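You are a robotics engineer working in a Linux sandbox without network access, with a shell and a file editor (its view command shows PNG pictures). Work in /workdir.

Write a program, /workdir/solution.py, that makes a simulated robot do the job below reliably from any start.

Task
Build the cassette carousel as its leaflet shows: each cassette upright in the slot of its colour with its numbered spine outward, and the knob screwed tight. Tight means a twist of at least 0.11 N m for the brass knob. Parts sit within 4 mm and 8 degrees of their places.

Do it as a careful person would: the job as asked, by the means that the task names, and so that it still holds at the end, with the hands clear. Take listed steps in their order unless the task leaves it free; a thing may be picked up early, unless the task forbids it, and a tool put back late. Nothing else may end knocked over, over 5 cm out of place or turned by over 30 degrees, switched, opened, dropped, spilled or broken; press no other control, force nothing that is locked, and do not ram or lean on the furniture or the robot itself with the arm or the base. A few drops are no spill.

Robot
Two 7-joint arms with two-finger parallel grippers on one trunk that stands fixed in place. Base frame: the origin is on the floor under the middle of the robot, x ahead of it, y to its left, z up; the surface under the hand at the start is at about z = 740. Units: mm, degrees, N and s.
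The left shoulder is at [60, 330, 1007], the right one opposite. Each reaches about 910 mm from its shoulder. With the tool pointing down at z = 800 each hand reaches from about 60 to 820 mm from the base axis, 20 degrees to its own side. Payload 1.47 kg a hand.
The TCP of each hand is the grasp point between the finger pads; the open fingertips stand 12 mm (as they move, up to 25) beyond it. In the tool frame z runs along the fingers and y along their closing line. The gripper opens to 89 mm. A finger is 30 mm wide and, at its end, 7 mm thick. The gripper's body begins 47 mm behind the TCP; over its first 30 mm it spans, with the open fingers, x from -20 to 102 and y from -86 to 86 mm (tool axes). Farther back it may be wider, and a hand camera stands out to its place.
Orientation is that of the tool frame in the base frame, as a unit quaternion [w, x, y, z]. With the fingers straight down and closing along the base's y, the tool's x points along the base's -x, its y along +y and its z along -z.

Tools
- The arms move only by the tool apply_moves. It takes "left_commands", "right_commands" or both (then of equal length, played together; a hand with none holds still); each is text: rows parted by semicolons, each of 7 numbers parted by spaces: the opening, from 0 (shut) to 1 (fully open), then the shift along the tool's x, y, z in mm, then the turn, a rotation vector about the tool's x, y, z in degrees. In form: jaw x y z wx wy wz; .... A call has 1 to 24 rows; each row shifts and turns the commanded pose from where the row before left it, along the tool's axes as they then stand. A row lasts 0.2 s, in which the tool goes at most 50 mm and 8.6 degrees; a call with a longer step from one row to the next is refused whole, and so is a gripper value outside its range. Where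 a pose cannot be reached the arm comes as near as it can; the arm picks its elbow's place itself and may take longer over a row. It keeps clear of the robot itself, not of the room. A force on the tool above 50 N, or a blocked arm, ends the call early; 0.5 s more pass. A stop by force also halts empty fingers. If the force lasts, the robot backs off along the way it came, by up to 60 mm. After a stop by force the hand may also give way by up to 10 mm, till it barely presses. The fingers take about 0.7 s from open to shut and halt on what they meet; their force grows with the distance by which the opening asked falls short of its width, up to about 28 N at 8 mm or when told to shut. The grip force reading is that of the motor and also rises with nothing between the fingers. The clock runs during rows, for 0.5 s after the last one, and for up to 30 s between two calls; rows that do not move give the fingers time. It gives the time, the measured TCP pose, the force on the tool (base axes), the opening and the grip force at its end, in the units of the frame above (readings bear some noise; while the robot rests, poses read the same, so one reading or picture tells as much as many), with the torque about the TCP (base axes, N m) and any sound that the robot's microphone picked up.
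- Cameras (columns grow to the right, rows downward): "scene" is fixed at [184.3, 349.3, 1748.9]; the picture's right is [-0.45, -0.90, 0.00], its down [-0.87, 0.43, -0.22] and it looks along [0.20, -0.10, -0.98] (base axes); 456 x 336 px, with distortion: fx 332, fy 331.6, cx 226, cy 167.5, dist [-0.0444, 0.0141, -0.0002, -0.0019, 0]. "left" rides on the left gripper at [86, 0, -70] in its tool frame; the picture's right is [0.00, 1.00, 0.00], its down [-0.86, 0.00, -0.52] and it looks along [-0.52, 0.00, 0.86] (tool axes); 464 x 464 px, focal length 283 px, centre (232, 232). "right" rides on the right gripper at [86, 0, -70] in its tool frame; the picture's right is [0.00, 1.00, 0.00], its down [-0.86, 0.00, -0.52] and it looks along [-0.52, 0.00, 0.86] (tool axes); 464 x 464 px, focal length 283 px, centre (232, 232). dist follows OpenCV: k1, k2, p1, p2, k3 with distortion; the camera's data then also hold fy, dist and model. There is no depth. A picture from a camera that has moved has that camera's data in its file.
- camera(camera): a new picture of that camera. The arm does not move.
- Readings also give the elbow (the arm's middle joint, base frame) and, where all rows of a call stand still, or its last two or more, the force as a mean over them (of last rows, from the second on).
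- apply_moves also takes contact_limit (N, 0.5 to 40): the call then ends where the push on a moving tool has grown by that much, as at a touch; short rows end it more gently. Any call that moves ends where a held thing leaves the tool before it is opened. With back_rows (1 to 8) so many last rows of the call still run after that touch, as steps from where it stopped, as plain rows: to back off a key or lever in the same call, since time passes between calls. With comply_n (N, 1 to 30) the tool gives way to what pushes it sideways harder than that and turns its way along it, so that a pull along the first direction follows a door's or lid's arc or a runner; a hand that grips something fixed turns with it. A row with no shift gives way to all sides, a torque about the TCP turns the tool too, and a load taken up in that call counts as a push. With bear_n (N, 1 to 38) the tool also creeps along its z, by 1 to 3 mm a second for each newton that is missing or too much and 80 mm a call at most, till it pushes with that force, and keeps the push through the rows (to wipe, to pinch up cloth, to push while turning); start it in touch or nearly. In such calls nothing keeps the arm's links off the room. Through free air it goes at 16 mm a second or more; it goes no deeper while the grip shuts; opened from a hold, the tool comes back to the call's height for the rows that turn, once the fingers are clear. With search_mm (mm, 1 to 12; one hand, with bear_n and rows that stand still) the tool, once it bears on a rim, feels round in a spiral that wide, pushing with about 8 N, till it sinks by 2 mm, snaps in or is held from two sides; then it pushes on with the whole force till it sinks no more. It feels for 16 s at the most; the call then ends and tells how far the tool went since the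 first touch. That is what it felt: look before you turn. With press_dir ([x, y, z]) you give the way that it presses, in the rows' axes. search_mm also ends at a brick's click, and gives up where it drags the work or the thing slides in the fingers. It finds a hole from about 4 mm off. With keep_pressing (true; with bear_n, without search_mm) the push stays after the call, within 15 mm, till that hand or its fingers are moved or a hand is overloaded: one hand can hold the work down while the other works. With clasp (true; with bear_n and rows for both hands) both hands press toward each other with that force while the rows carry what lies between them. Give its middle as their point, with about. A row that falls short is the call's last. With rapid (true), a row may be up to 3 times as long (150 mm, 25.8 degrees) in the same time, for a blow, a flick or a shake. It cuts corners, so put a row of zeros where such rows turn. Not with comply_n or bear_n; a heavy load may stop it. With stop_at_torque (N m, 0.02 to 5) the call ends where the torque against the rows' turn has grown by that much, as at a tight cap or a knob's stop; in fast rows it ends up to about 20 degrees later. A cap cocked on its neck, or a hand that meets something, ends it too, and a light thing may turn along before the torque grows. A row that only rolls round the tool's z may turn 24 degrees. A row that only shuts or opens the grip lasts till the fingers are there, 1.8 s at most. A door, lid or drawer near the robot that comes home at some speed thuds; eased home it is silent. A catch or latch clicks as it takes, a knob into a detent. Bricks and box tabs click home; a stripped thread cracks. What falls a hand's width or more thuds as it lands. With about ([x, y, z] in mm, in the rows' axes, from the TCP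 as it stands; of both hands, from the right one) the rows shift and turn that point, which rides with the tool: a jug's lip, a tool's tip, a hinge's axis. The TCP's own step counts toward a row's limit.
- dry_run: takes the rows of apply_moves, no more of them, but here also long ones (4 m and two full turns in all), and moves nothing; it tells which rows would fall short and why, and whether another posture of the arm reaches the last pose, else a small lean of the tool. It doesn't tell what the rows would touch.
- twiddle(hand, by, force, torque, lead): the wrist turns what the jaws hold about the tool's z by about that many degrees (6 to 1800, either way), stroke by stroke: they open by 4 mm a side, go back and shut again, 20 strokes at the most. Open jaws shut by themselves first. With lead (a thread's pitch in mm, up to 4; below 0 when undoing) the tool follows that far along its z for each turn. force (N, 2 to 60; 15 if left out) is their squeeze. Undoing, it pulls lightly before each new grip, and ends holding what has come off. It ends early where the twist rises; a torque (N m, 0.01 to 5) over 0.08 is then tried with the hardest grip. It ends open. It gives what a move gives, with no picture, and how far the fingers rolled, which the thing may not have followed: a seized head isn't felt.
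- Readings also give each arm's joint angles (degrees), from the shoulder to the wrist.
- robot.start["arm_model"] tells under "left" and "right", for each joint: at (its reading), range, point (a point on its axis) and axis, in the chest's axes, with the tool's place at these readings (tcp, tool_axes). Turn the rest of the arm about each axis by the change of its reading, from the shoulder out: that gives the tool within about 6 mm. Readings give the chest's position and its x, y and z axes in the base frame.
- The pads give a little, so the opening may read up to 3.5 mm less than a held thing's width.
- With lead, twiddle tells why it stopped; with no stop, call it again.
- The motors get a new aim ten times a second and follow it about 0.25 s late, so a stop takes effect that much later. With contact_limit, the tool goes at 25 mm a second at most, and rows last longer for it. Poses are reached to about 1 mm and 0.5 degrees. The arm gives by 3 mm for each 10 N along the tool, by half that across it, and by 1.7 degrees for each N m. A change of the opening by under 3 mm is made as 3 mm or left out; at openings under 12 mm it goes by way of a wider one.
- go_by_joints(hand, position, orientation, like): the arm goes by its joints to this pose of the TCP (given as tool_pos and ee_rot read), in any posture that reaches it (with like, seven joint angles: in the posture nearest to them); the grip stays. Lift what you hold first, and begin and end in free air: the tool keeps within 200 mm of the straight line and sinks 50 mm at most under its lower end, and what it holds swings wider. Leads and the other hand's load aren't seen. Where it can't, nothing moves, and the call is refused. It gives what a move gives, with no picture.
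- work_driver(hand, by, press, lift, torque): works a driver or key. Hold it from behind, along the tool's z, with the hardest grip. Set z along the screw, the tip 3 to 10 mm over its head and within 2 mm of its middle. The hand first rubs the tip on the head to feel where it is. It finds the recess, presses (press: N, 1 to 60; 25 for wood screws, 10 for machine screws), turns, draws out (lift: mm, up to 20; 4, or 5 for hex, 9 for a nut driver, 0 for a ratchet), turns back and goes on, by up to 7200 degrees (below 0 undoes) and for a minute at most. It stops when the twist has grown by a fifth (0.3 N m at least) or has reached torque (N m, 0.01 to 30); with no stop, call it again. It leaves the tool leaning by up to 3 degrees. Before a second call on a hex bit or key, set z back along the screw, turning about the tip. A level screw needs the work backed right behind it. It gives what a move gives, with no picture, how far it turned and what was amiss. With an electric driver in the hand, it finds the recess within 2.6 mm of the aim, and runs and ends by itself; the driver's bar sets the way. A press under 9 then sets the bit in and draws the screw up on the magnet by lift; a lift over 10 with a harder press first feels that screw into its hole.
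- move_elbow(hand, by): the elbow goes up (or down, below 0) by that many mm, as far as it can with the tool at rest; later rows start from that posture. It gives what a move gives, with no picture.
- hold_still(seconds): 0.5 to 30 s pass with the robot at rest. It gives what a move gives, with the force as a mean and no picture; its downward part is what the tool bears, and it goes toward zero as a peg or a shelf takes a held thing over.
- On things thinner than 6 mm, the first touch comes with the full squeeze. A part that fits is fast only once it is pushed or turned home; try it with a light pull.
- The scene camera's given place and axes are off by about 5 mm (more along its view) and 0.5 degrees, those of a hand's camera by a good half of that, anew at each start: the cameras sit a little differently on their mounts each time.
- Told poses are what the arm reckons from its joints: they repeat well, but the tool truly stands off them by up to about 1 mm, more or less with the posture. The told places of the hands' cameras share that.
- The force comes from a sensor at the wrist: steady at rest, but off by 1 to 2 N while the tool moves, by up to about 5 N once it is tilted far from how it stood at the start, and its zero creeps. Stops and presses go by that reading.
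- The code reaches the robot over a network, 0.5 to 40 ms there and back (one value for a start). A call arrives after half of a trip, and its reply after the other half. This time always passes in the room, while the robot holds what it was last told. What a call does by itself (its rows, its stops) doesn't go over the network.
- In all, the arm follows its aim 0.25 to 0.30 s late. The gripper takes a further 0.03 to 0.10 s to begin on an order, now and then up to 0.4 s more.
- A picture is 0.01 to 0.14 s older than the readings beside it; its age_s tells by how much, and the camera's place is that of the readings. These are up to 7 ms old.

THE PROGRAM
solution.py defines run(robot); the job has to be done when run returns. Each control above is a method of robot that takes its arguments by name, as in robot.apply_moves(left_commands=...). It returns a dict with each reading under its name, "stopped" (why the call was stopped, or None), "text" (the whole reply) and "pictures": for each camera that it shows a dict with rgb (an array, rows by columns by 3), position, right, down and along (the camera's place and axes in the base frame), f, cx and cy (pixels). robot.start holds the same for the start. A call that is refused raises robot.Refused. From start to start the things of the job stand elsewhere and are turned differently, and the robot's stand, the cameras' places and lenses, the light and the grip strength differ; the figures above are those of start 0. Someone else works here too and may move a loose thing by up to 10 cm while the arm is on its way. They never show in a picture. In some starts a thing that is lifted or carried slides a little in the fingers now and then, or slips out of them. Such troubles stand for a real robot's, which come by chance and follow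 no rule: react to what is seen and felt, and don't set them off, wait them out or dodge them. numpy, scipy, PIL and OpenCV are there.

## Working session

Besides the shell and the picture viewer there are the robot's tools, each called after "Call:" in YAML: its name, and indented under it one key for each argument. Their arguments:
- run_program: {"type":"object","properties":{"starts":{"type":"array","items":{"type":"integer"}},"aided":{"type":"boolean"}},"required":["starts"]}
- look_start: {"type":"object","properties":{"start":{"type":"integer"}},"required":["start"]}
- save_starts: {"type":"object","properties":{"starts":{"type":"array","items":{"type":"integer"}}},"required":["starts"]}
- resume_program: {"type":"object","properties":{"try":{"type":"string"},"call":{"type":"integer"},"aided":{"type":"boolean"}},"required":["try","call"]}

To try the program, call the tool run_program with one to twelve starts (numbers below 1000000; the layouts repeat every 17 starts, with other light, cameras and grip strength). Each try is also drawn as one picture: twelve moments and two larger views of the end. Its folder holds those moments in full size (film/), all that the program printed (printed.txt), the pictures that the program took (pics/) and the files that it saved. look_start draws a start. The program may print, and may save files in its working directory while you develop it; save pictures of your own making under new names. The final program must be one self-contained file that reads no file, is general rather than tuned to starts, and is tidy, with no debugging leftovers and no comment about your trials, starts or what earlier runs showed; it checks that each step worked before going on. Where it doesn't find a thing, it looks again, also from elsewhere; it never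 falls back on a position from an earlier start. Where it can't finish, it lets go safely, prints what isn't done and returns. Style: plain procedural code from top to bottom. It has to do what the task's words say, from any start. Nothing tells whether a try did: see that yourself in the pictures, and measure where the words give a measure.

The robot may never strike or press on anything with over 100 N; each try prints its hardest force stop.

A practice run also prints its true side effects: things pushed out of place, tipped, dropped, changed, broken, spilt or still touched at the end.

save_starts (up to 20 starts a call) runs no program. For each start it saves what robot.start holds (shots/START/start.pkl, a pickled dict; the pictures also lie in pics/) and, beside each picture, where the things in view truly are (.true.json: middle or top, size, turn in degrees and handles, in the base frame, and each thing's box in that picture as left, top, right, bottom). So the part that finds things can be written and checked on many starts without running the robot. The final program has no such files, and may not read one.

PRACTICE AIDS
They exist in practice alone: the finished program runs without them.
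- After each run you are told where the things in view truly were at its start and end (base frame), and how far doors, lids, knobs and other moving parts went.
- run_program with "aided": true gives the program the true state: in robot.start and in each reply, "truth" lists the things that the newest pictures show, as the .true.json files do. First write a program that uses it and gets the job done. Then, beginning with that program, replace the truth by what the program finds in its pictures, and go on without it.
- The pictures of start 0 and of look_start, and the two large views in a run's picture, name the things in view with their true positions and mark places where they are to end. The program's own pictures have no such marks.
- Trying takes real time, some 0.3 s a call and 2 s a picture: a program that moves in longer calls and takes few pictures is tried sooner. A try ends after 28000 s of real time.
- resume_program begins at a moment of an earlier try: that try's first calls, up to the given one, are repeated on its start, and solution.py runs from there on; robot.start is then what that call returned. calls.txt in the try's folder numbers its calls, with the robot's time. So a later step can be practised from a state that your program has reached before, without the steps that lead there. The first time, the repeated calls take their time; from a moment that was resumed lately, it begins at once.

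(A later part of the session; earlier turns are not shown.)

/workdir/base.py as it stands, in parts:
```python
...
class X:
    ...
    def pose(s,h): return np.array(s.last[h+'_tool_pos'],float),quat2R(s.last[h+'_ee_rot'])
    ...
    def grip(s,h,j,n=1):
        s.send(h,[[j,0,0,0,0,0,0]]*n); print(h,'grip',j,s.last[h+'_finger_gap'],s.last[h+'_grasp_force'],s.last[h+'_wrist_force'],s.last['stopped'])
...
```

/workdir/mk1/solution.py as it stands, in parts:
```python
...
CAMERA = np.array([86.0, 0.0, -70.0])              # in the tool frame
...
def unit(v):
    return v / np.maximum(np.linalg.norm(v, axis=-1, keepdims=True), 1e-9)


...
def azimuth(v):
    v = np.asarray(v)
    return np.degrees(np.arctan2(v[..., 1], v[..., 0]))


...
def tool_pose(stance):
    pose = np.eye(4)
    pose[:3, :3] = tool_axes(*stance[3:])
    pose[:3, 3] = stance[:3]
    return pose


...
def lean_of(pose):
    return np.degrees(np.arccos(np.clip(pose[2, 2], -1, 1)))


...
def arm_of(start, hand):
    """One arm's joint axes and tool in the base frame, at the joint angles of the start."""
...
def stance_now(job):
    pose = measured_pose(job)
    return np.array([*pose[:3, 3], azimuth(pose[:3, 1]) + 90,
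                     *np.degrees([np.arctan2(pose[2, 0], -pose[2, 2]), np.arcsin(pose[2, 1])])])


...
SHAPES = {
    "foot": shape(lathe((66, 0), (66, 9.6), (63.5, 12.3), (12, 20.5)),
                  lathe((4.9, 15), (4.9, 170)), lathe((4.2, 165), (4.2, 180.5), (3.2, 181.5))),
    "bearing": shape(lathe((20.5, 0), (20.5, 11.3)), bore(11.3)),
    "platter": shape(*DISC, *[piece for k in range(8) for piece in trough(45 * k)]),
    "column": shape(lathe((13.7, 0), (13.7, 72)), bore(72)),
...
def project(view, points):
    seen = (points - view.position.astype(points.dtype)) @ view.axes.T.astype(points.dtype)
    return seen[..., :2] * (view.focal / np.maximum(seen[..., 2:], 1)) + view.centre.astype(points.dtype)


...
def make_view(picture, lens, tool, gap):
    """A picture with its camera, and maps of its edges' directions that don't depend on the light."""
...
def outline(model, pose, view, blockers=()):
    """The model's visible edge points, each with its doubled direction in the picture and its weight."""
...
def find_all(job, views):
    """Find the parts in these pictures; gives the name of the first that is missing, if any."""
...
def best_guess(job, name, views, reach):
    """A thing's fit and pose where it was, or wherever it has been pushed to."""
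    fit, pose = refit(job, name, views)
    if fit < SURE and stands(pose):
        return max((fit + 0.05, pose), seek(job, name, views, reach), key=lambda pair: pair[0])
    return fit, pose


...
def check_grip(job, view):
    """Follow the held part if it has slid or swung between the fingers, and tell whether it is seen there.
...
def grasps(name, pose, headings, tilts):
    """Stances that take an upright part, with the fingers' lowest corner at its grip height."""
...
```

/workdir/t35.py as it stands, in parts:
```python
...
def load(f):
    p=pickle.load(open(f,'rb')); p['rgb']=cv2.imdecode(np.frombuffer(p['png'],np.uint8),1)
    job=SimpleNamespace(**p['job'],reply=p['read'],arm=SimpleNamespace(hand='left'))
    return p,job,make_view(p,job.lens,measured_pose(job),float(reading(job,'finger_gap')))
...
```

```bash
cd /workdir && ./mk.sh dev_log.py && cat > rp.py <<'E'
import json,glob,pickle,cv2,numpy as np,builtins
import solution as S
from solution import *
print=builtins.print
S.log=lambda *a: print(*[np.round(v,2) if isinstance(v,(np.ndarray,float)) else v for v in a])
CAMAX=np.array([[0,1,0],[-0.857,0,-0.516],[-0.516,0,0.857]]); CAMAX=unit(CAMAX)
def pic(d,k):
    p=json.load(open(f'runs/{d}/pics/{k:03d}_left.json')); p['rgb']=cv2.imread(f'runs/{d}/pics/{k:03d}_left.png')[:,:,::-1].copy()
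    A=np.array([p['right'],p['down'],p['along']]); T=np.eye(4); T[:3,:3]=Rotation.from_matrix(A.T@CAMAX).as_matrix(); T[:3,3]=p['position']-T[:3,:3]@CAMERA
    return p,T
def view(d,k,job,gap=88.8):
    p,T=pic(d,k); x,y,z,w=Rotation.from_matrix(T[:3,:3]).as_quat()
    job.reply.update({'left_tool_pos':T[:3,3],'left_ee_rot':[w,x,y,z],'left_finger_gap':gap})
    return make_view(p,job.lens,T,gap)
def nums(d): return sorted(int(f.split('/')[-1].split('_')[0]) for f in glob.glob(f'runs/{d}/pics/*_left.png'))
def surveyed(d):
    st=pickle.load(open('shots/0/start.pkl','rb'))
    job=SimpleNamespace(robot=None,reply={k:v for k,v in st.items() if k.startswith('left')},arm=arm_of(st,'left'),lens=np.zeros(6),poses={},built=[],lost=set(),fixtures=[],table_edge=0.,table_tint=0j,held=None,width=0.,grip=None,pressed=False,tight=False)
    n=nums(d)
    S.look_round=lambda job,spot:[view(d,k,job) for k in n[7:10]]
    assert find_all(job,[view(d,k,job) for k in n[1:7]]) is None
    return job
def draw(v,model,pose,col=(0,255,255),z=2,im=None,blockers=()):
    if im is None: im=cv2.resize(v.rgb.astype(np.uint8)[:,:,::-1],None,fx=z,fy=z,interpolation=cv2.INTER_CUBIC)
    pts,_=outline(model,pose,v,blockers)
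    for q in project(v,pts): cv2.circle(im,tuple(int(x) for x in np.clip((q+0.5)*z,-9999,9999)),1,col,-1)
    return im
E
cat > t37.py <<'E'
from rp import *
d='042_start217'; job=surveyed(d); job.built=['foot','bearing']; del job.poses['knob']
v=view(d,184,job,56.6); fit,pose=best_guess(job,'platter',[v],130); print(fit,pose[:3,3],azimuth(pose[:3,0]),stance_now(job))
st=grasps('platter',pose,[stance_now(job)[3]],[-35])[0]
job.grip=np.linalg.inv(tool_pose(st))@pose; job.grip[1,3]=0; job.held='platter'; job.width=41.6
v=view(d,196,job,40.8); p0=v.tool@job.grip; print(p0[:3,3],azimuth(p0[:3,0]),lean_of(p0))
pickle.dump((job,v),open('s217.pkl','wb'))
rf=S.refine
def spy(*a,**k):
    f,p=rf(*a,**k); print(round(f,2),np.round(p[:3,3]-p0[:3,3],1),round(lean_of(p),1)); return f,p
S.refine=spy
check_grip(job,v); p1=v.tool@job.grip
cv2.imwrite('v/m.png',np.hstack([draw(v,SHAPES['platter'],p0)[:700],draw(v,SHAPES['platter'],p1)[:700]]))
E
OMP_NUM_THREADS=1 python3 t37.py
```

```text
calibrated platter 0.93
calibrated foot 1.09
rack 520 [ 2.09  0.61  7.4   1.25  3.6   1.03  6.17 12.83] spines -1.66
crown [(1.13, [483.0, -57.0]), (0.32, [487.0, -71.0]), (0.18, [506.0, 468.0]), (0.16, [458.0, -53.0])]
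column [(1.09, [492.0, 332.0]), (0.4, [956.0, -246.0]), (0.31, [316.0, -1.0]), (0.3, [930.0, -238.0])]
bearing [(1.02, [502.0, 447.0]), (0.32, [643.0, 209.0]), (0.22, [223.0, 264.0]), (0.2, [225.0, 150.0])]
knob [(0.84, [643.0, 206.0]), (0.24, [301.0, 108.0]), (0.24, [400.0, 126.0]), (0.22, [314.0, -3.0])]
lens [-0.26 -0.48  3.76 -0.02 -0.04  0.34]
0.8084456017485238 [ 687.59029162 -157.50071028  740.        ] -104.22785204949932 [ 6.80335547e+02 -1.54945762e+02  8.63945950e+02  1.69770318e+02
 -3.49787690e+01 -3.46133489e-02]
[651.85161233  72.38174844 944.88806163] -73.61616368442787 0.7182356929979786
0.71 [ 0.2 -0.2  0.7] 0.6
0.79 [-0.3 -0.   1.4] 0.3
0.79 [-0.3 -0.1  1.4] 0.3
0.29 [  0.1   0.1 -11.1] 0.8
1.11 [-10.1  -3.9   5.9] 17.8
0.5 [-5.  -1.9  0.8] 7.6
0.78 [-0.4 -0.1  1.1] 0.0
0.79 [-0.4 -0.   1.1] 0.1
0.79 [-0.4 -0.1  1.3] 0.3
0.44 [5.  1.8 0.3] 6.9
  grip platter 0.71 1.11 [10.84  0.14  5.9 ] 17.84
```

View /workdir/v/m.png

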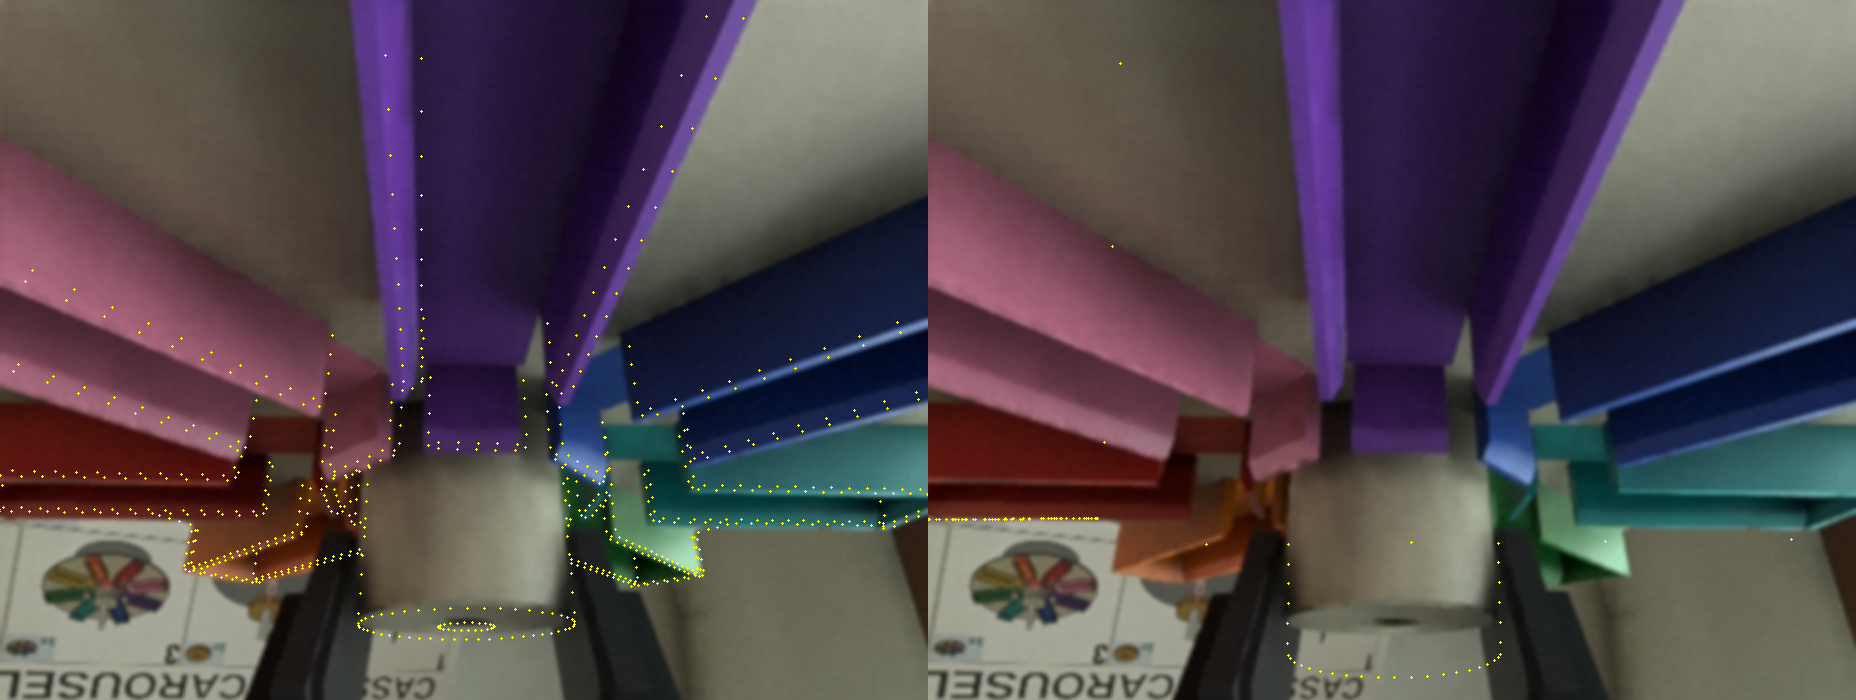

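```bash
cd /workdir && wc -l src/* && cat src/i_job.py && cat src/h_hands.py
```

```text
   141 src/a_head.py
   172 src/b_arm.py
   132 src/c_shapes.py
   213 src/d_vision.py
    55 src/dev_drop.py
    39 src/dev_log.py
    17 src/dev_res.py
    24 src/dev_stats.py
    32 src/dev_survey.py
    15 src/dev_x.py
   218 src/e_find.py
   191 src/f_room.py
   342 src/g_watch.py
   445 src/h_hands.py
   299 src/i_job.py
  2335 total

# ---------------------------------------------------------------- the leaflet's steps

KNOB_TWIST = 0.2               # N m; well over the 0.11 that counts as tight
SMALL_PARTS = ("bearing", "column", "crown", "knob")


def place_for_foot(job):
    """Where the foot should be carried to be within easy reach with room for the platter; None if it can stay."""
    here = job.poses["foot"][:3, 3]
    spots = np.vstack([here, grid(here[:2] - 160, here[:2] + 160, 5)])
    reach = np.linalg.norm((spots - job.arm.shoulder)[:, :2], axis=1)
    fixed = obstacles(job, ["foot", *job.built, *SMALL_PARTS])
    tall = obstacles(job, ["foot", "platter", *job.built, *SMALL_PARTS])
    tall = tall[tall[:, 6] > TABLE + 30]
    spare = np.min([plan_distance(spots, tall).min(1) - 120, 668 - reach, reach - 330], axis=0)
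    log("foot", here, "spare", spare[0], "reach", reach[0])
    if spare[0] > 0 or "platter" in job.built and 320 < reach[0] < 680:
        return None
    ways = here + (spots - here) * np.linspace(0.25, 1, 4)[:, None, None]
    small = np.vstack([fixed, *[prisms_of(SHAPES[name], job.poses[name]) for name in SMALL_PARTS if name not in job.built]])
    worth = np.minimum(spare, 8) - 0.1 * np.linalg.norm(spots - here, axis=1) - 100 * (spots[:, 0] < job.table_edge + 70)
    worth += 3 * np.minimum(plan_distance(ways, fixed).min((0, 2)) - 72, 0) - 4 * (plan_distance(ways, small).min((0, 2)) < 74)
    return spots[np.argmax(worth)] if np.argmax(worth) else None


def put_foot_down(job):
    lower(job, 20)
    let_go(job)
    job.poses["foot"] = pose_at([*job.poses["foot"][:2, 3], TABLE], azimuth(job.poses["foot"][:3, 0]))


def carry_foot(job, spot):
    """Lift the foot a little by its spindle and stand it on this spot, first clearing small parts out of its way."""
    here = job.poses["foot"][:3, 3]
    way = [*(here + spot)[:2] / 2, azimuth(spot - here), np.linalg.norm(spot - here) / 2, 0, shape_of(job, "foot").radius, TABLE]
    for name in SMALL_PARTS:
        if name not in job.built and plan_distance(placed(job.poses[name], SHAPES[name].corners), np.array([way])).min() < 6:
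            return restand(job, name, [way, [*spot[:2], 0, 0, 0, 108, TABLE]])
    stance = plan_grasp(job, "foot", job.poses["foot"], TILTS["foot"])
    if stance is None:
        raise Trouble("the hand can't get at the foot")
    if pick(job, "foot", stance, GRIPS["foot"][0]):
        go(job, holding_at(job, pose_at(spot + 12 * UP), [stance[3]])[0], 5, contact_limit=15)
        put_foot_down(job)
        relocate(job, "foot")


def make_room(job):
    """See that the foot stands well, and that the platter won't come to hide a small part."""
    for _ in range(6):
        spot = place_for_foot(job)
        if spot is None:
            break
        carry_foot(job, spot)
    for name in () if "platter" in job.built else SMALL_PARTS[1:]:
        near = apart(job.poses[name], job.poses["foot"]) < 180
        if near and plan_grasp(job, name, job.poses[name], [0], [finished_bulk(job)]) is None:
            restand(job, name)


def press_down(job, point, bottom):
    """Push down till a point of the tool is at this height or the push grows too hard; gives the height.

    Under load the arm strays outward, so each step also leans against that.
    """
    rest, start = reading(job, "wrist_force"), placed(measured_pose(job), point)
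    outward, leaned = level(bearing_from(job.arm, start)), np.zeros(3)
    for _ in range(70):
        here, force = placed(measured_pose(job), point), reading(job, "wrist_force") - rest
        log("    press", here - start * [1, 1, 0], force)
        if here[2] < bottom or force[2] > (34 if here[2] < bottom + 5 else 43):
            break
        way = 4 if here[2] < TABLE + SEATS["platter"][2, 3] + 6 or force[2] > 34 else 8
        strayed = here - start - np.clip(here - start, -1, 1)
        lean = (0.12 * force - 0.5 * strayed - 0.15 * way * outward * (1 < force[2] < 20)) * [1, 1, 0]
        leaned = np.zeros(3) if shift(job, lean - way * UP, 4) else leaned + lean
    shift(job, (0.55 * force[2] + 3) * UP - leaned, 8)
    return here[2]


def seat_bearing(job):
    """The bearing is a tight fit: the fingertips press it down, astride the spindle."""
    set_gap(job, 23)
    seated = TABLE + SEATS["platter"][2, 3]
    for tilts, point, top, bottom in (([0], [0, 0, 25.3], STUD_TOP + 6, STUD_TOP - 55),
                                      ([-42, -46], [14, 0, 24.5], STUD_TOP - 45, seated - 3)):
        for _ in range(4):
            axis = job.poses["foot"][:3, 3] * [1, 1, 0]
            options = stances_with(point, axis + max(bottom, seated) * UP, ALL_ROUND, tilts)
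            way = choose(job, with_lift(options, STUD_TOP + 25 - bottom), 23, obstacles(job, ["bearing"]))
            if way is None:
                raise Trouble("the hand can't get at the bearing to press it")
            travel(job, way[1])
            if relocate(job, "foot")[0]:
                break
        axis = job.poses["foot"][:3, 3] * [1, 1, 0]
        for height in (STUD_TOP + 12, top):
            go(job, stances_with(point, axis + height * UP, way[0, 3:4], way[0, 4:5])[0], 5, contact_limit=5)
        height = press_down(job, point, bottom)
        go(job, stances_with(point, axis + (STUD_TOP + 25) * UP, way[0, 3:4], way[0, 4:5])[0], 20)
    if abs(height - seated) > 3:
        raise Trouble("the bearing doesn't go all the way down")
    job.pressed = True


def turn_platter(job, angle):
    """Turn the platter by a slot or a cassette that the open fingers take between them."""
    for _ in range(4):
        foot, ways, gaps = job.poses["foot"], [], []
        for colour in SLOTS:
            width, radius, low = (16.6, 72, 127) if colour in job.built else (23.6, 80, 43)
            outward = azimuth((foot @ SEATS[colour])[:3, 0])
            place = foot[:3, 3] + radius * level(outward) + (low + 4) * UP
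            starts = stances_with([0, 0, fingertip(width)], place, [outward, outward + 180], [0, 12, -12])
            ends = swung(starts, foot[:3, 3], angle)
            ways.append(np.stack([starts, raised(starts, 60), swung(starts, foot[:3, 3], angle / 2), ends, raised(ends, 60)], 1))
            gaps.append(width + 5)
        on_carousel = obstacles(job, [name for name in job.poses if name not in job.built])[len(job.fixtures):]
        found = [(way, gap) for gap in sorted(set(gaps)) for way in [choose(
            job, np.vstack([w for w, g in zip(ways, gaps) if g == gap]), gap, obstacles(job, job.built), beside=on_carousel)]
            if way is not None]
        if not found:
            raise Trouble("the hand can't get at the platter to turn it")
        way, gap = found[0]
        set_gap(job, gap)
        travel(job, way[1])
        if relocate(job, "foot")[0]:
            break
    axis = job.poses["foot"][:3, 3]
    start = swung(way[0], foot[:3, 3], azimuth(job.poses["foot"][:3, 0]) - azimuth(foot[:3, 0]))
    start[:3] += axis - foot[:3, 3]
    go(job, raised(start, 28))
    go(job, start, 4, contact_limit=4)
    follow(job, [swung(start, axis, part) for part in np.linspace(0, angle, int(abs(angle) / 3) + 2)[1:]], contact_limit=10)
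    job.poses["foot"] = spun(job.poses["foot"], stance_now(job)[3] - start[3])
    go(job, raised(stance_now(job), 60), 15)
    relocate(job, "foot")


def take(job, name):
    """Take a part so that it can be put in, first turning the platter or standing the part elsewhere if need be."""
    for _ in range(10):
        stance = plan_grasp(job, name, job.poses[name], tilts_for(job, name))
        slot = azimuth((job.poses["foot"] @ SEATS[name])[:3, 0])
        turn = wrap(bearing_from(job.arm, job.poses["foot"][:3, 3]) + 205 - slot)
        if stance is not None:
            if pick(job, name, stance, GRIPS[name][0]):
                return
        elif name in SLOTS and abs(turn) > 15 and plan_grasp(job, name, job.poses[name], TILTS[name]) is not None:
            turn_platter(job, np.clip(turn, -60, 60))
        else:
            restand(job, name)
    raise Trouble(f"the {name} can't be brought to its place")


def inspect(job):
    """Look at the carousel from above; a part that isn't in its place counts as lost."""
    set_gap(job, FULL_GAP)
    views = look_at(job, job.poses["foot"][:3, 3] + 130 * UP, 290, (-110, 0, 110), tilt=10)
    fit, pose = best_guess(job, "foot", views, 130)
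    log("  inspect foot", fit, apart(pose, job.poses["foot"]))
    if fit < 0.4:
        raise Trouble("the carousel isn't where it was")
    job.poses["foot"] = pose
    for name in [name for name in job.built if name in (*SLOTS, "crown", "knob")]:
        seat = pose_of(job, name)
        fit, pose = refine(SHAPES[name], seat, views, [1.5, 1.5, 2, 0, 0, 2 * (name in SLOTS)], blockers=blockers_for(job, name))
        log("  inspect", name, fit, (pose - seat)[:3, 3])
        if fit < LIKELY or apart(pose, seat) > 4:
            job.built.remove(name)
            job.lost.add(name)
            job.poses[name] = seat
    if job.lost:
        raise Trouble(f"not in its place: {', '.join(job.lost)}")


def screw_down(job):
    """Turn the knob between the fingers till the twist rises, and leave it. Gives how far it turned, or None if it never held."""
    job.held, rolled = None, 0
    for _ in range(5):
        stopped = call(job, "twiddle", hand=job.arm.hand, by=720, force=15, torque=KNOB_TWIST, lead=PITCH)
        rolled += abs(job.reply.get("fingers rolled", 0))
        log("  twiddle", (measured_pose(job) @ job.grip)[2, 3], stopped, rolled, reading(job, "torque"))
        if stopped:
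            break
    job.arm.gap = None
    set_gap(job, open_gap(GRIPS["knob"][0]))
    go(job, raised(stance_now(job), 40), 15)
    return rolled if stopped and "rose to the torque" in stopped else None


def try_knob(job):
    """See that everything is in place, and that the knob holds against a fresh grip."""
    inspect(job)
    gap = open_gap(GRIPS["knob"][0])
    set_gap(job, gap)
    way = choose(job, with_lift(grasps("knob", pose_of(job, "knob"), ALL_ROUND, [0]), 50), gap, obstacles(job), spare=-4)
    if way is None:
        raise Trouble("the hand can't get at the knob")
    travel(job, way[1])
    if relocate(job, "foot")[0]:
        go(job, grasps("knob", pose_of(job, "knob"), way[0, 3:4], [0])[0], 5, contact_limit=5)
        rolled = screw_down(job)
        if rolled is None:
            raise Trouble("the knob turns without growing tight")
        job.tight = rolled < 180


def fit_part(job, name):
    make_room(job)
    if name == "crown":
        inspect(job)
    if name != "foot":
        take(job, name)
        put_in(job)
    if name == "knob":
        screw_down(job)
    elif name != "foot":
        let_go(job)
    if name == "platter":
        job.poses["foot"] = pose_at(job.poses["foot"][:3, 3], azimuth(job.poses["platter"][:3, 0]))
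    job.built.append(name)


def not_done(job):
    steps = [name for name in ORDER if name not in job.built]
    if not job.pressed:
        steps.insert(len({"foot", "bearing"} - set(job.built)), "pressing the bearing")
    return steps + ["tightening the knob"] * (not job.tight)


def empty_hand(job):
    if job.held == "foot":
        put_foot_down(job)
    elif job.held:
        set_down(job)
    withdraw(job)


def build(job):
    """Take the steps in their order. After any trouble, empty the hand, see how things lie and try the step again."""
    troubles, upset = {}, False
    while not_done(job) and max(troubles.values(), default=0) < 6:
        step = not_done(job)[0]
        try:
            if upset:
                empty_hand(job)
                take_stock(job, troubles.get(step, 1) - 1)
                step, upset = not_done(job)[0], False
            log("==", step, job.reply["time"])
            if step in ORDER:
                fit_part(job, step)
            elif job.pressed:
                try_knob(job)
            else:
                seat_bearing(job)
        except Trouble as trouble:
            print(f"At {step}: {trouble}.")
            log("TROUBLE", trouble)
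            troubles[step], upset = troubles.get(step, 0) + 1, True


def finish(job):
    """Leave the hand empty and clear of everything. A part that can't be set on a free spot is lowered where it is."""
    for _ in range(3):
        try:
            return empty_hand(job)
        except Trouble as trouble:
            print(f"While clearing away: {trouble}.")
        with suppress(Trouble):
            if job.held:
                lower(job, stance_now(job)[2] - TABLE)
                let_go(job)


def park(job):
    """Raise the arm and take it to its own side."""
    now = stance_now(job)
    goal = np.array([280, 540 * job.arm.outboard, TABLE + 360, now[3], 0, 0])
    goal[3] += wrap(bearing_from(job.arm, goal) - bearing_from(job.arm, now))
    follow(job, [raised(now, goal[2] - now[2]), goal], 40)


def run(robot):
    job = SimpleNamespace(robot=robot, reply=robot.start, arm=arm_of(robot.start, "right"), lens=np.zeros(6),
                          poses={}, built=[], lost=set(), fixtures=[], table_edge=0.0, table_tint=0j,
                          held=None, width=0.0, grip=None, pressed=False, tight=False)
    try:
        park(job)
        job.arm = arm_of(robot.start, "left")
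        survey(job)
        build(job)
        finish(job)
    except Trouble as trouble:
        print(f"Stopped: {trouble}.")
        log("STOPPED", trouble)
    print(f"Not done: {', '.join(not_done(job))}." if not_done(job) else "The carousel is built and its knob is tight.")
    log("DONE", not_done(job))

# ---------------------------------------------------------------- taking and setting down

TILTS = {"platter": [-35, -40, -45], "knob": [0], **dict.fromkeys(SLOTS, [0, 10, 20, 30]),
         **dict.fromkeys(("foot", "bearing", "column", "crown"), [0, 10, 20, 30, 40, 50, -10, -20, -30])}
PROBES = [(0, 0), (0, 1.5), (0, -1.5), (1.8, 0.8), (-1.8, -0.8), (1.8, -1), (-1.8, 1)]


def open_gap(width):
    return min(width + 15, FULL_GAP)


def grasps(name, pose, headings, tilts):
    """Stances that take an upright part, with the fingers' lowest corner at its grip height."""
    width, low = GRIPS[name]
    stances = stances_with([0, 0, 0], pose[:3, 3], headings, tilts)
    lean, tip = np.radians(stances[:, 4]), fingertip(width)
    on_axis = np.column_stack([np.interp(stances[:, 4], [-35, 0, 25], [5, 0, -8]), 0 * lean, 0 * lean + tip - 6])
    stances[:, :2] -= np.einsum("nij,nj->ni", tool_axes(*stances[:, 3:].T), on_axis)[:, :2]
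    stances[:, 2] += low + tip * np.cos(lean) + 15 * np.abs(np.sin(lean))
    return stances


def headings_for(name, pose):
< truncated lines 341-489 >
..., or else for a better rest."""
    if cost > 2:
        return plan_regrasp(job, name, pose, keep_clear, cost) is not None
    standing = pose_at([*middle_of(name, pose)[:2], TABLE], azimuth(pose[:3, 0]))
    return plan_grasp(job, name, standing, TILTS[name][:3], [finished_bulk(job)] * (name in ("crown", "knob"))) is not None


def plan_rest(job, name, grip, width, lean, keep_clear=(), anyhow=False):
    """The spot and heading for setting a part down with this lean, or None."""
    tilt, point, radius = resting(name, grip, lean)
    spots = free_spots(job, name, radius + 15 * (lean % 90 != 0), keep_clear)
    if not len(spots):
        return None
    options = np.vstack([stances_with(point, spot, ALL_ROUND[::2], [tilt]) for spot in spots])
    ranks = np.repeat(np.arange(len(spots)), len(ALL_ROUND[::2]))
    worth = rate(job, with_lift(options, 110), open_gap(width), obstacles(job, [name]), spare=3) - 1.5 * ranks
    for _ in range(8):
        best = np.argmax(worth)
        if not np.isfinite(worth[best]):
            break
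        if anyhow or leads_on(job, name, tool_pose(options[best]) @ grip, RESTS[name][abs(lean)], keep_clear):
            return spots[ranks[best]], options[best, 3]
        alike = np.linalg.norm(spots[ranks] - spots[ranks[best]], axis=1) < 100
        worth[alike & (np.abs(wrap(options[:, 3] - options[best, 3])) < 30)] = -np.inf
    return None


def set_down(job, keep_clear=()):
    """Put the held part on a free spot of the table, standing if the hand can manage that."""
    name = job.held
    ways = ways_to_rest(name, job.grip[None], job.width)
    leans = sorted((lean for lean in ways if np.isfinite(ways[lean][0])), key=lambda lean: ways[lean][0])
    for anyhow, lean in product((False, True), leans):
        plan = plan_rest(job, name, job.grip, job.width, lean, keep_clear, anyhow)
        if plan:
            break
    else:
        raise Trouble(f"there is no room to set the {name} down")

    def stance():
        tilt, point, _ = resting(name, job.grip, lean)
        return stances_with(point, plan[0], [plan[1]], [tilt])[0]

    hover = 10 + 0.6 * SHAPES[name].height
    travel(job, raised(stance(), hover))
    check_grip(job, look(job))
    log("  rest", name, lean, stance())
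    follow(job, [raised(stance(), hover - 5)], 5, contact_limit=4)
    lower(job, hover + 5)
    let_go(job)
    search(job, name, [middle_of(name, job.poses[name])])


def holds(name, pose):
    """Many ways to take a part as it lies: for each waist its width, the stances and how well the pads cover it."""
    random, tilts = np.random.default_rng(0), np.repeat(np.arange(-50, 81, 10), 60)
    for k, (width, across, low, high) in enumerate(WAISTS[name]):
        core = np.array([[x, 0, z] for x in np.linspace(-across, across, across // 3 + 1) for z in np.linspace(low, high, 18)])
        spins = [90 * k, 90 * k + 180] if name in SLOTS else np.degrees(np.arctan2(pose[2, 1], pose[2, 0])) + np.arange(0, 360, 20)
        stances, covers = [], []
        for frame in [spun(pose, spin) for spin in spins if abs(spun(pose, spin)[2, 1]) < 0.8]:
            heading, cant = azimuth(frame[:3, 1]) + 90, np.degrees(np.arcsin(frame[2, 1]))
            axes, points = tool_axes(heading + 0 * tilts, tilts, cant + 0 * tilts), placed(frame, core)
            pads = random.uniform([-10, 0, -20], [10, 0, -2], (len(tilts), 3)) + fingertip(width) * UP
            places = random.choice(points, len(tilts)) - np.einsum("nij,nj->ni", axes, pads)
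            under = (points - places[:, None]) @ axes - (fingertip(width) - 12) * UP
            covers.append(np.exp(-np.sum((under / 12) ** 2, -1)).sum(1))
            stances.append(np.column_stack([places, heading + 0 * tilts, tilts, cant + 0 * tilts]))
        if stances:
            yield width, np.vstack(stances), np.concatenate(covers) / np.max(covers)


def depth_in(model, points):
    """How far outside a model each point lies, at least."""
    return np.min([(points @ piece.planes[:, :3].T + piece.planes[:, 3]).max(-1) for piece in model.pieces], axis=0)


def plan_regrasp(job, name, pose, keep_clear, cost=np.inf):
    """The stance and width for taking a part, however it lies, and bringing it to a rest of less than this cost; or None."""
    prisms, plans = obstacles(job, [name]), []
    near = np.vstack([prisms[plan_distance(pose[:3, 3], prisms) < 400], TABLE_TOP])
    for width, stances, covers in holds(name, pose):
        tools = SimpleNamespace(tcp=stances[:, :3], tool=tool_axes(*stances[:, 3:].T))
        hand = on_tool(tools, np.vstack([finger_balls(open_gap(width)), body_balls(open_gap(width))]))
        keep = np.flatnonzero((covers > 0.2) & (clearance(on_tool(tools, finger_balls(width)), near).min(1) > 2)
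                              & (clearance(hand, near).min(1) > 0.5))
        keep = [k for k in keep if np.all(depth_in(SHAPES[name], placed(np.linalg.inv(pose), hand[k, :, :3])) > hand[k, :, 3] + 1)]
        if not keep:
            continue
        grips = np.array([np.linalg.inv(tool_pose(stance)) @ pose for stance in stances[keep]])
        worth = rate(job, with_lift(stances[keep], 110), open_gap(width), prisms) + 25 * covers[keep]
        worth -= 0.15 * np.linalg.norm(grips[:, :3, :3] @ (SHAPES[name].height / 2 * UP) + grips[:, :3, 3] - 12 * UP, axis=1)
        worth -= 0.2 * np.abs(stances[keep, 5]) + 0.2 * np.maximum(np.abs(stances[keep, 4] - 10) - 35, 0) + 8 * (width > 60)
        for lean, against in ways_to_rest(name, grips, width).items():
            plans += [(value, stance, width, grip, lean) for value, stance, grip in zip(worth - against, stances[keep], grips)
                      if np.isfinite(value) and RESTS[name][abs(lean)] < cost]
    tried = {}
    for value, stance, width, grip, lean in sorted(plans, key=lambda plan: -plan[0]):
        kinds, kind = tried.setdefault(lean, set()), (width, round(upright_tilt(grip) / 10))
        if kind not in kinds and len(kinds) < (2 if lean else 8) and plan_rest(job, name, grip, width, lean, keep_clear):
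            log("  regrasp" if cost == np.inf else "    then", name, value, stance, width, "lean", lean, "tilt", upright_tilt(grip) + lean, "tried", len(tried))
            return stance, width
        kinds.add(kind)
    return None


def parts_to_move(job, name):
    """This part, and then the loose ones that keep the hand from it; the fewer that have to go, the sooner they come."""
    yield name
    here = middle_of(name, job.poses[name])
    distances = {other: np.linalg.norm(middle_of(other, job.poses[other]) - here) for other in job.poses if other not in (name, *job.built)}
    near = [other for other in sorted(distances, key=distances.get) if distances[other] < 220 and other not in ("foot", "platter")]
    for group in (*combinations(near, 1), *combinations(near[:4], 2), near):
        if group and plan_regrasp(SimpleNamespace(**{**vars(job), "lost": set(group)}), name, job.poses[name], ()):
            yield from group


def drags(job, name):
    """Ways to draw a lying part along by a point on its top, as that point's start and end and the pose to expect; the best first."""
    pose, model, prisms, found = job.poses[name], SHAPES[name], obstacles(job, [name]), []
    points, tall = placed(pose, model.edges[:, 0]), prisms[prisms[:, 6] > TABLE + 30]
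    prisms = prisms[(prisms[:, 6] > points[:, 2].min() + 2) & (plan_distance(points, prisms).min(0) > -2)]
    for share, heading, length in product((0.15, 0.85), ALL_ROUND[::3], (35, 70)):
        start, tail = placed(pose, np.outer([share, 1 - share], model.height * UP))
        start[2] = points[np.linalg.norm((points - start)[:, :2], axis=1) < 36, 2].max()
        end = start + length * level(heading)
        change = pose_at(end, azimuth(end - tail) - azimuth(start - tail)) @ pose_at(-start)
        middle = middle_of(name, change @ pose)
        if plan_distance(placed(change, points), prisms).min() > -3 and middle[0] > job.table_edge + 50:
            room = min(plan_distance(middle, tall).min(), 130)
            found.append((room - 0.5 * max(np.linalg.norm((middle - job.arm.shoulder)[:2]) - 600, 0), start, end, change @ pose))
    return [way[1:] for way in sorted(found, key=lambda way: -way[0])]


def plan_drag(job, name):
    """The hand's way for drawing a part to where it can be gripped, or at least toward open table; or None."""
    ways, prisms = [], obstacles(job, [name])
    for start, end, pose in drags(job, name):
        first, last = (stances_with([-12, 0, fingertip(0)], at, ALL_ROUND[::2], [0, 15, 30, 45, 60]) for at in (start, end))
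        way = choose(job, np.stack([first, last, raised(first, 70), raised(last, 70)], 1), 0, prisms)
        if way is not None and plan_regrasp(job, name, pose, ()):
            return way
        ways += [] if way is None else [way]
    return ways[0] if ways else None


def drag(job, name):
    """Press the shut fingertips on a part that can't be gripped where it lies, and draw it along."""
    way = plan_drag(job, name)
    if way is None:
        raise Trouble(f"the hand can't get at the {name}")
    log("  drag", name, way[0], way[1] - way[0])
    set_gap(job, 0)
    travel(job, way[2])
    go(job, raised(way[0], 12), 10, contact_limit=5)
    lower(job, 20)
    shift(job, (way[1] - way[0])[:3], 4, bear_n=6, press_dir=(-UP @ measured_pose(job)[:3, :3]).tolist())
    go(job, way[3], 10)
    job.lost.add(name)
    search(job, name, [middle_of(name, job.poses[name]) + (way[1] - way[0])[:3] / 2])


def restand(job, name, keep_clear=()):
    """Take a part that lies badly and set it on a free spot. Failing that, do so with a part that is in its way, or drag one of them."""
    tried = []
    for part in parts_to_move(job, name):
        plan = part not in tried and plan_regrasp(job, part, job.poses[part], keep_clear)
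        if plan:
            if pick(job, part, *plan):
                set_down(job, keep_clear)
            return
        keep_clear = [*keep_clear, [*middle_of(name, job.poses[name])[:2], 0, 0, 0, 130, TABLE]]
        tried.append(part)
    fallen = [part for part in tried if not stands(job.poses[part])]
    if not fallen:
        raise Trouble(f"the hand can't get at the {name}")
    drag(job, fallen[0])


# ---------------------------------------------------------------- putting parts in

def heights_for(name):
    """For the part's underside: where it comes to rest, where it enters, and where it is brought from."""
    if name in SLOTS:
        return TABLE + SEATS[name][2, 3], SLOT_LIP, STUD_TOP - 15
    return {"bearing": SHOULDER - 1.5, "knob": STUD_TOP - 4}.get(name, TABLE + SEATS[name][2, 3]), STUD_TOP, STUD_TOP + 22


def tilts_for(job, name):
    """The tilts of the hand with which the part can be put into its place."""
    seat, _, start = heights_for(name)
    pose, prisms = job.poses["foot"] @ SEATS[name], obstacles(job, [name])
    pose[2, 3] = seat
    return [tilt for tilt in TILTS[name] if choose(job, with_lift(grasps(name, pose, headings_for(name, pose), [tilt]), start - seat),
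                                                   open_gap(GRIPS[name][0]), prisms, spare=2) is not None]


def sink(job, seat, entry):
    """Lower the held part till it bears, slowly at the entry and at the seat, giving way sideways.

    Gives the height of its underside, and the way that it was pushed aside.
    """
    rest, height, snags = reading(job, "wrist_force"), pose_of(job, job.held)[2, 3], 0
    start = pose_of(job, job.held)[:2, 3]
    while height > seat - 4 and snags < 4:
        push, gliding = (reading(job, "wrist_force") - rest)[:2], seat + 7 < height < entry - 16
        aside = unit(push) * np.clip(0.25 * (np.linalg.norm(push) - 0.6), 0, 0.8)
        way = min(25, height - seat - 4) if gliding else 6
        stopped = shift(job, [*aside, -way], 5 if gliding else 1, contact_limit=8 if gliding else 4)
        before, height = height, pose_of(job, job.held)[2, 3]
        log("    sink", height, reading(job, "wrist_force") - rest)
        if stopped or before - height < 0.3 * way:
            snags += 1 if gliding else 4
    return height, pose_of(job, job.held)[:2, 3] - start


def thread_takes(job):
    """Turn the held knob while it bears lightly on the stud, and try whether it has caught."""
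    count = int(np.clip(reading(job, "joint angles")[6] + 160, 24, 290) / 24)
    send(job, [[0, 0, 0, 0, 0, 24]] * count, bear_n=4, comply_n=1.5)
    log("  thread", count, pose_of(job, "knob")[:3, 3] - job.poses["foot"][:3, 3])
    return is_fast(job)


def put_in(job):
    """Bring the held part to its seat on the carousel; the hand still holds it there."""
    name = job.held
    seat, entry, start = heights_for(name)
    heading, probes, hover = None, list(PROBES), entry + (45 if name in SLOTS else 20)

    def stances_at(height, probe=(0, 0), headings=None):
        pose = job.poses["foot"] @ SEATS[name] @ pose_at([*probe, 0])
        pose[2, 3] = height
        return holding_at(job, pose, None if name in SLOTS else headings)

    for _ in range(len(PROBES) + 3):
        if heading is None:
            options = stances_at(seat, headings=ALL_ROUND)
            wound_up = 0.2 * wrap(options[:, 3] - bearing_from(job.arm, options)) * (name == "knob")
            way = choose(job, with_lift(options, start - seat), open_gap(job.width), obstacles(job), wound_up, spare=-4)
            if way is None:
                raise Trouble(f"the hand can't get at the place of the {name}")
            heading = way[0, 3]
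            travel(job, stances_at(start, headings=[heading])[0])
            if name in SLOTS:
                stayed, view = relocate(job, "foot")
                check_grip(job, view)
                if not stayed:
                    heading = None
                    continue
                go(job, stances_at(STUD_TOP - 20)[0])
                go(job, stances_at(hover)[0], 15)
        stayed, view = relocate(job, "foot") if name != "platter" else (True, look(job))
        if not check_grip(job, view):
            raise Trouble(f"the {name} doesn't sit in the fingers as it did")
        if not stayed:
            heading = None
            continue
        for height in (entry + 12, entry + 5):
            go(job, stances_at(height, probes[0], [heading])[0], 4, contact_limit=4)
        log("  aim", name, (pose_of(job, name) - job.poses["foot"] @ SEATS[name])[:2, 3], probes[0])
        height, aside = sink(job, seat, entry)
        if height >= seat - 4 and (thread_takes(job) if name == "knob" else height < seat + min((entry - seat) / 2, 9)):
            return
        if name == "knob":
            heading = None
        go(job, raised(stance_now(job), hover - height), 10)
        tried = probes.pop(0)
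        if np.linalg.norm(aside) > 0.5:
            probes.insert(0, tried + 1.5 * aside @ pose_of(job, "foot")[:2, :2] @ SEATS[name][:2, :2])
        if height < seat - 4 or not probes:
            break
    raise Trouble(f"the {name} doesn't go into its place")
```

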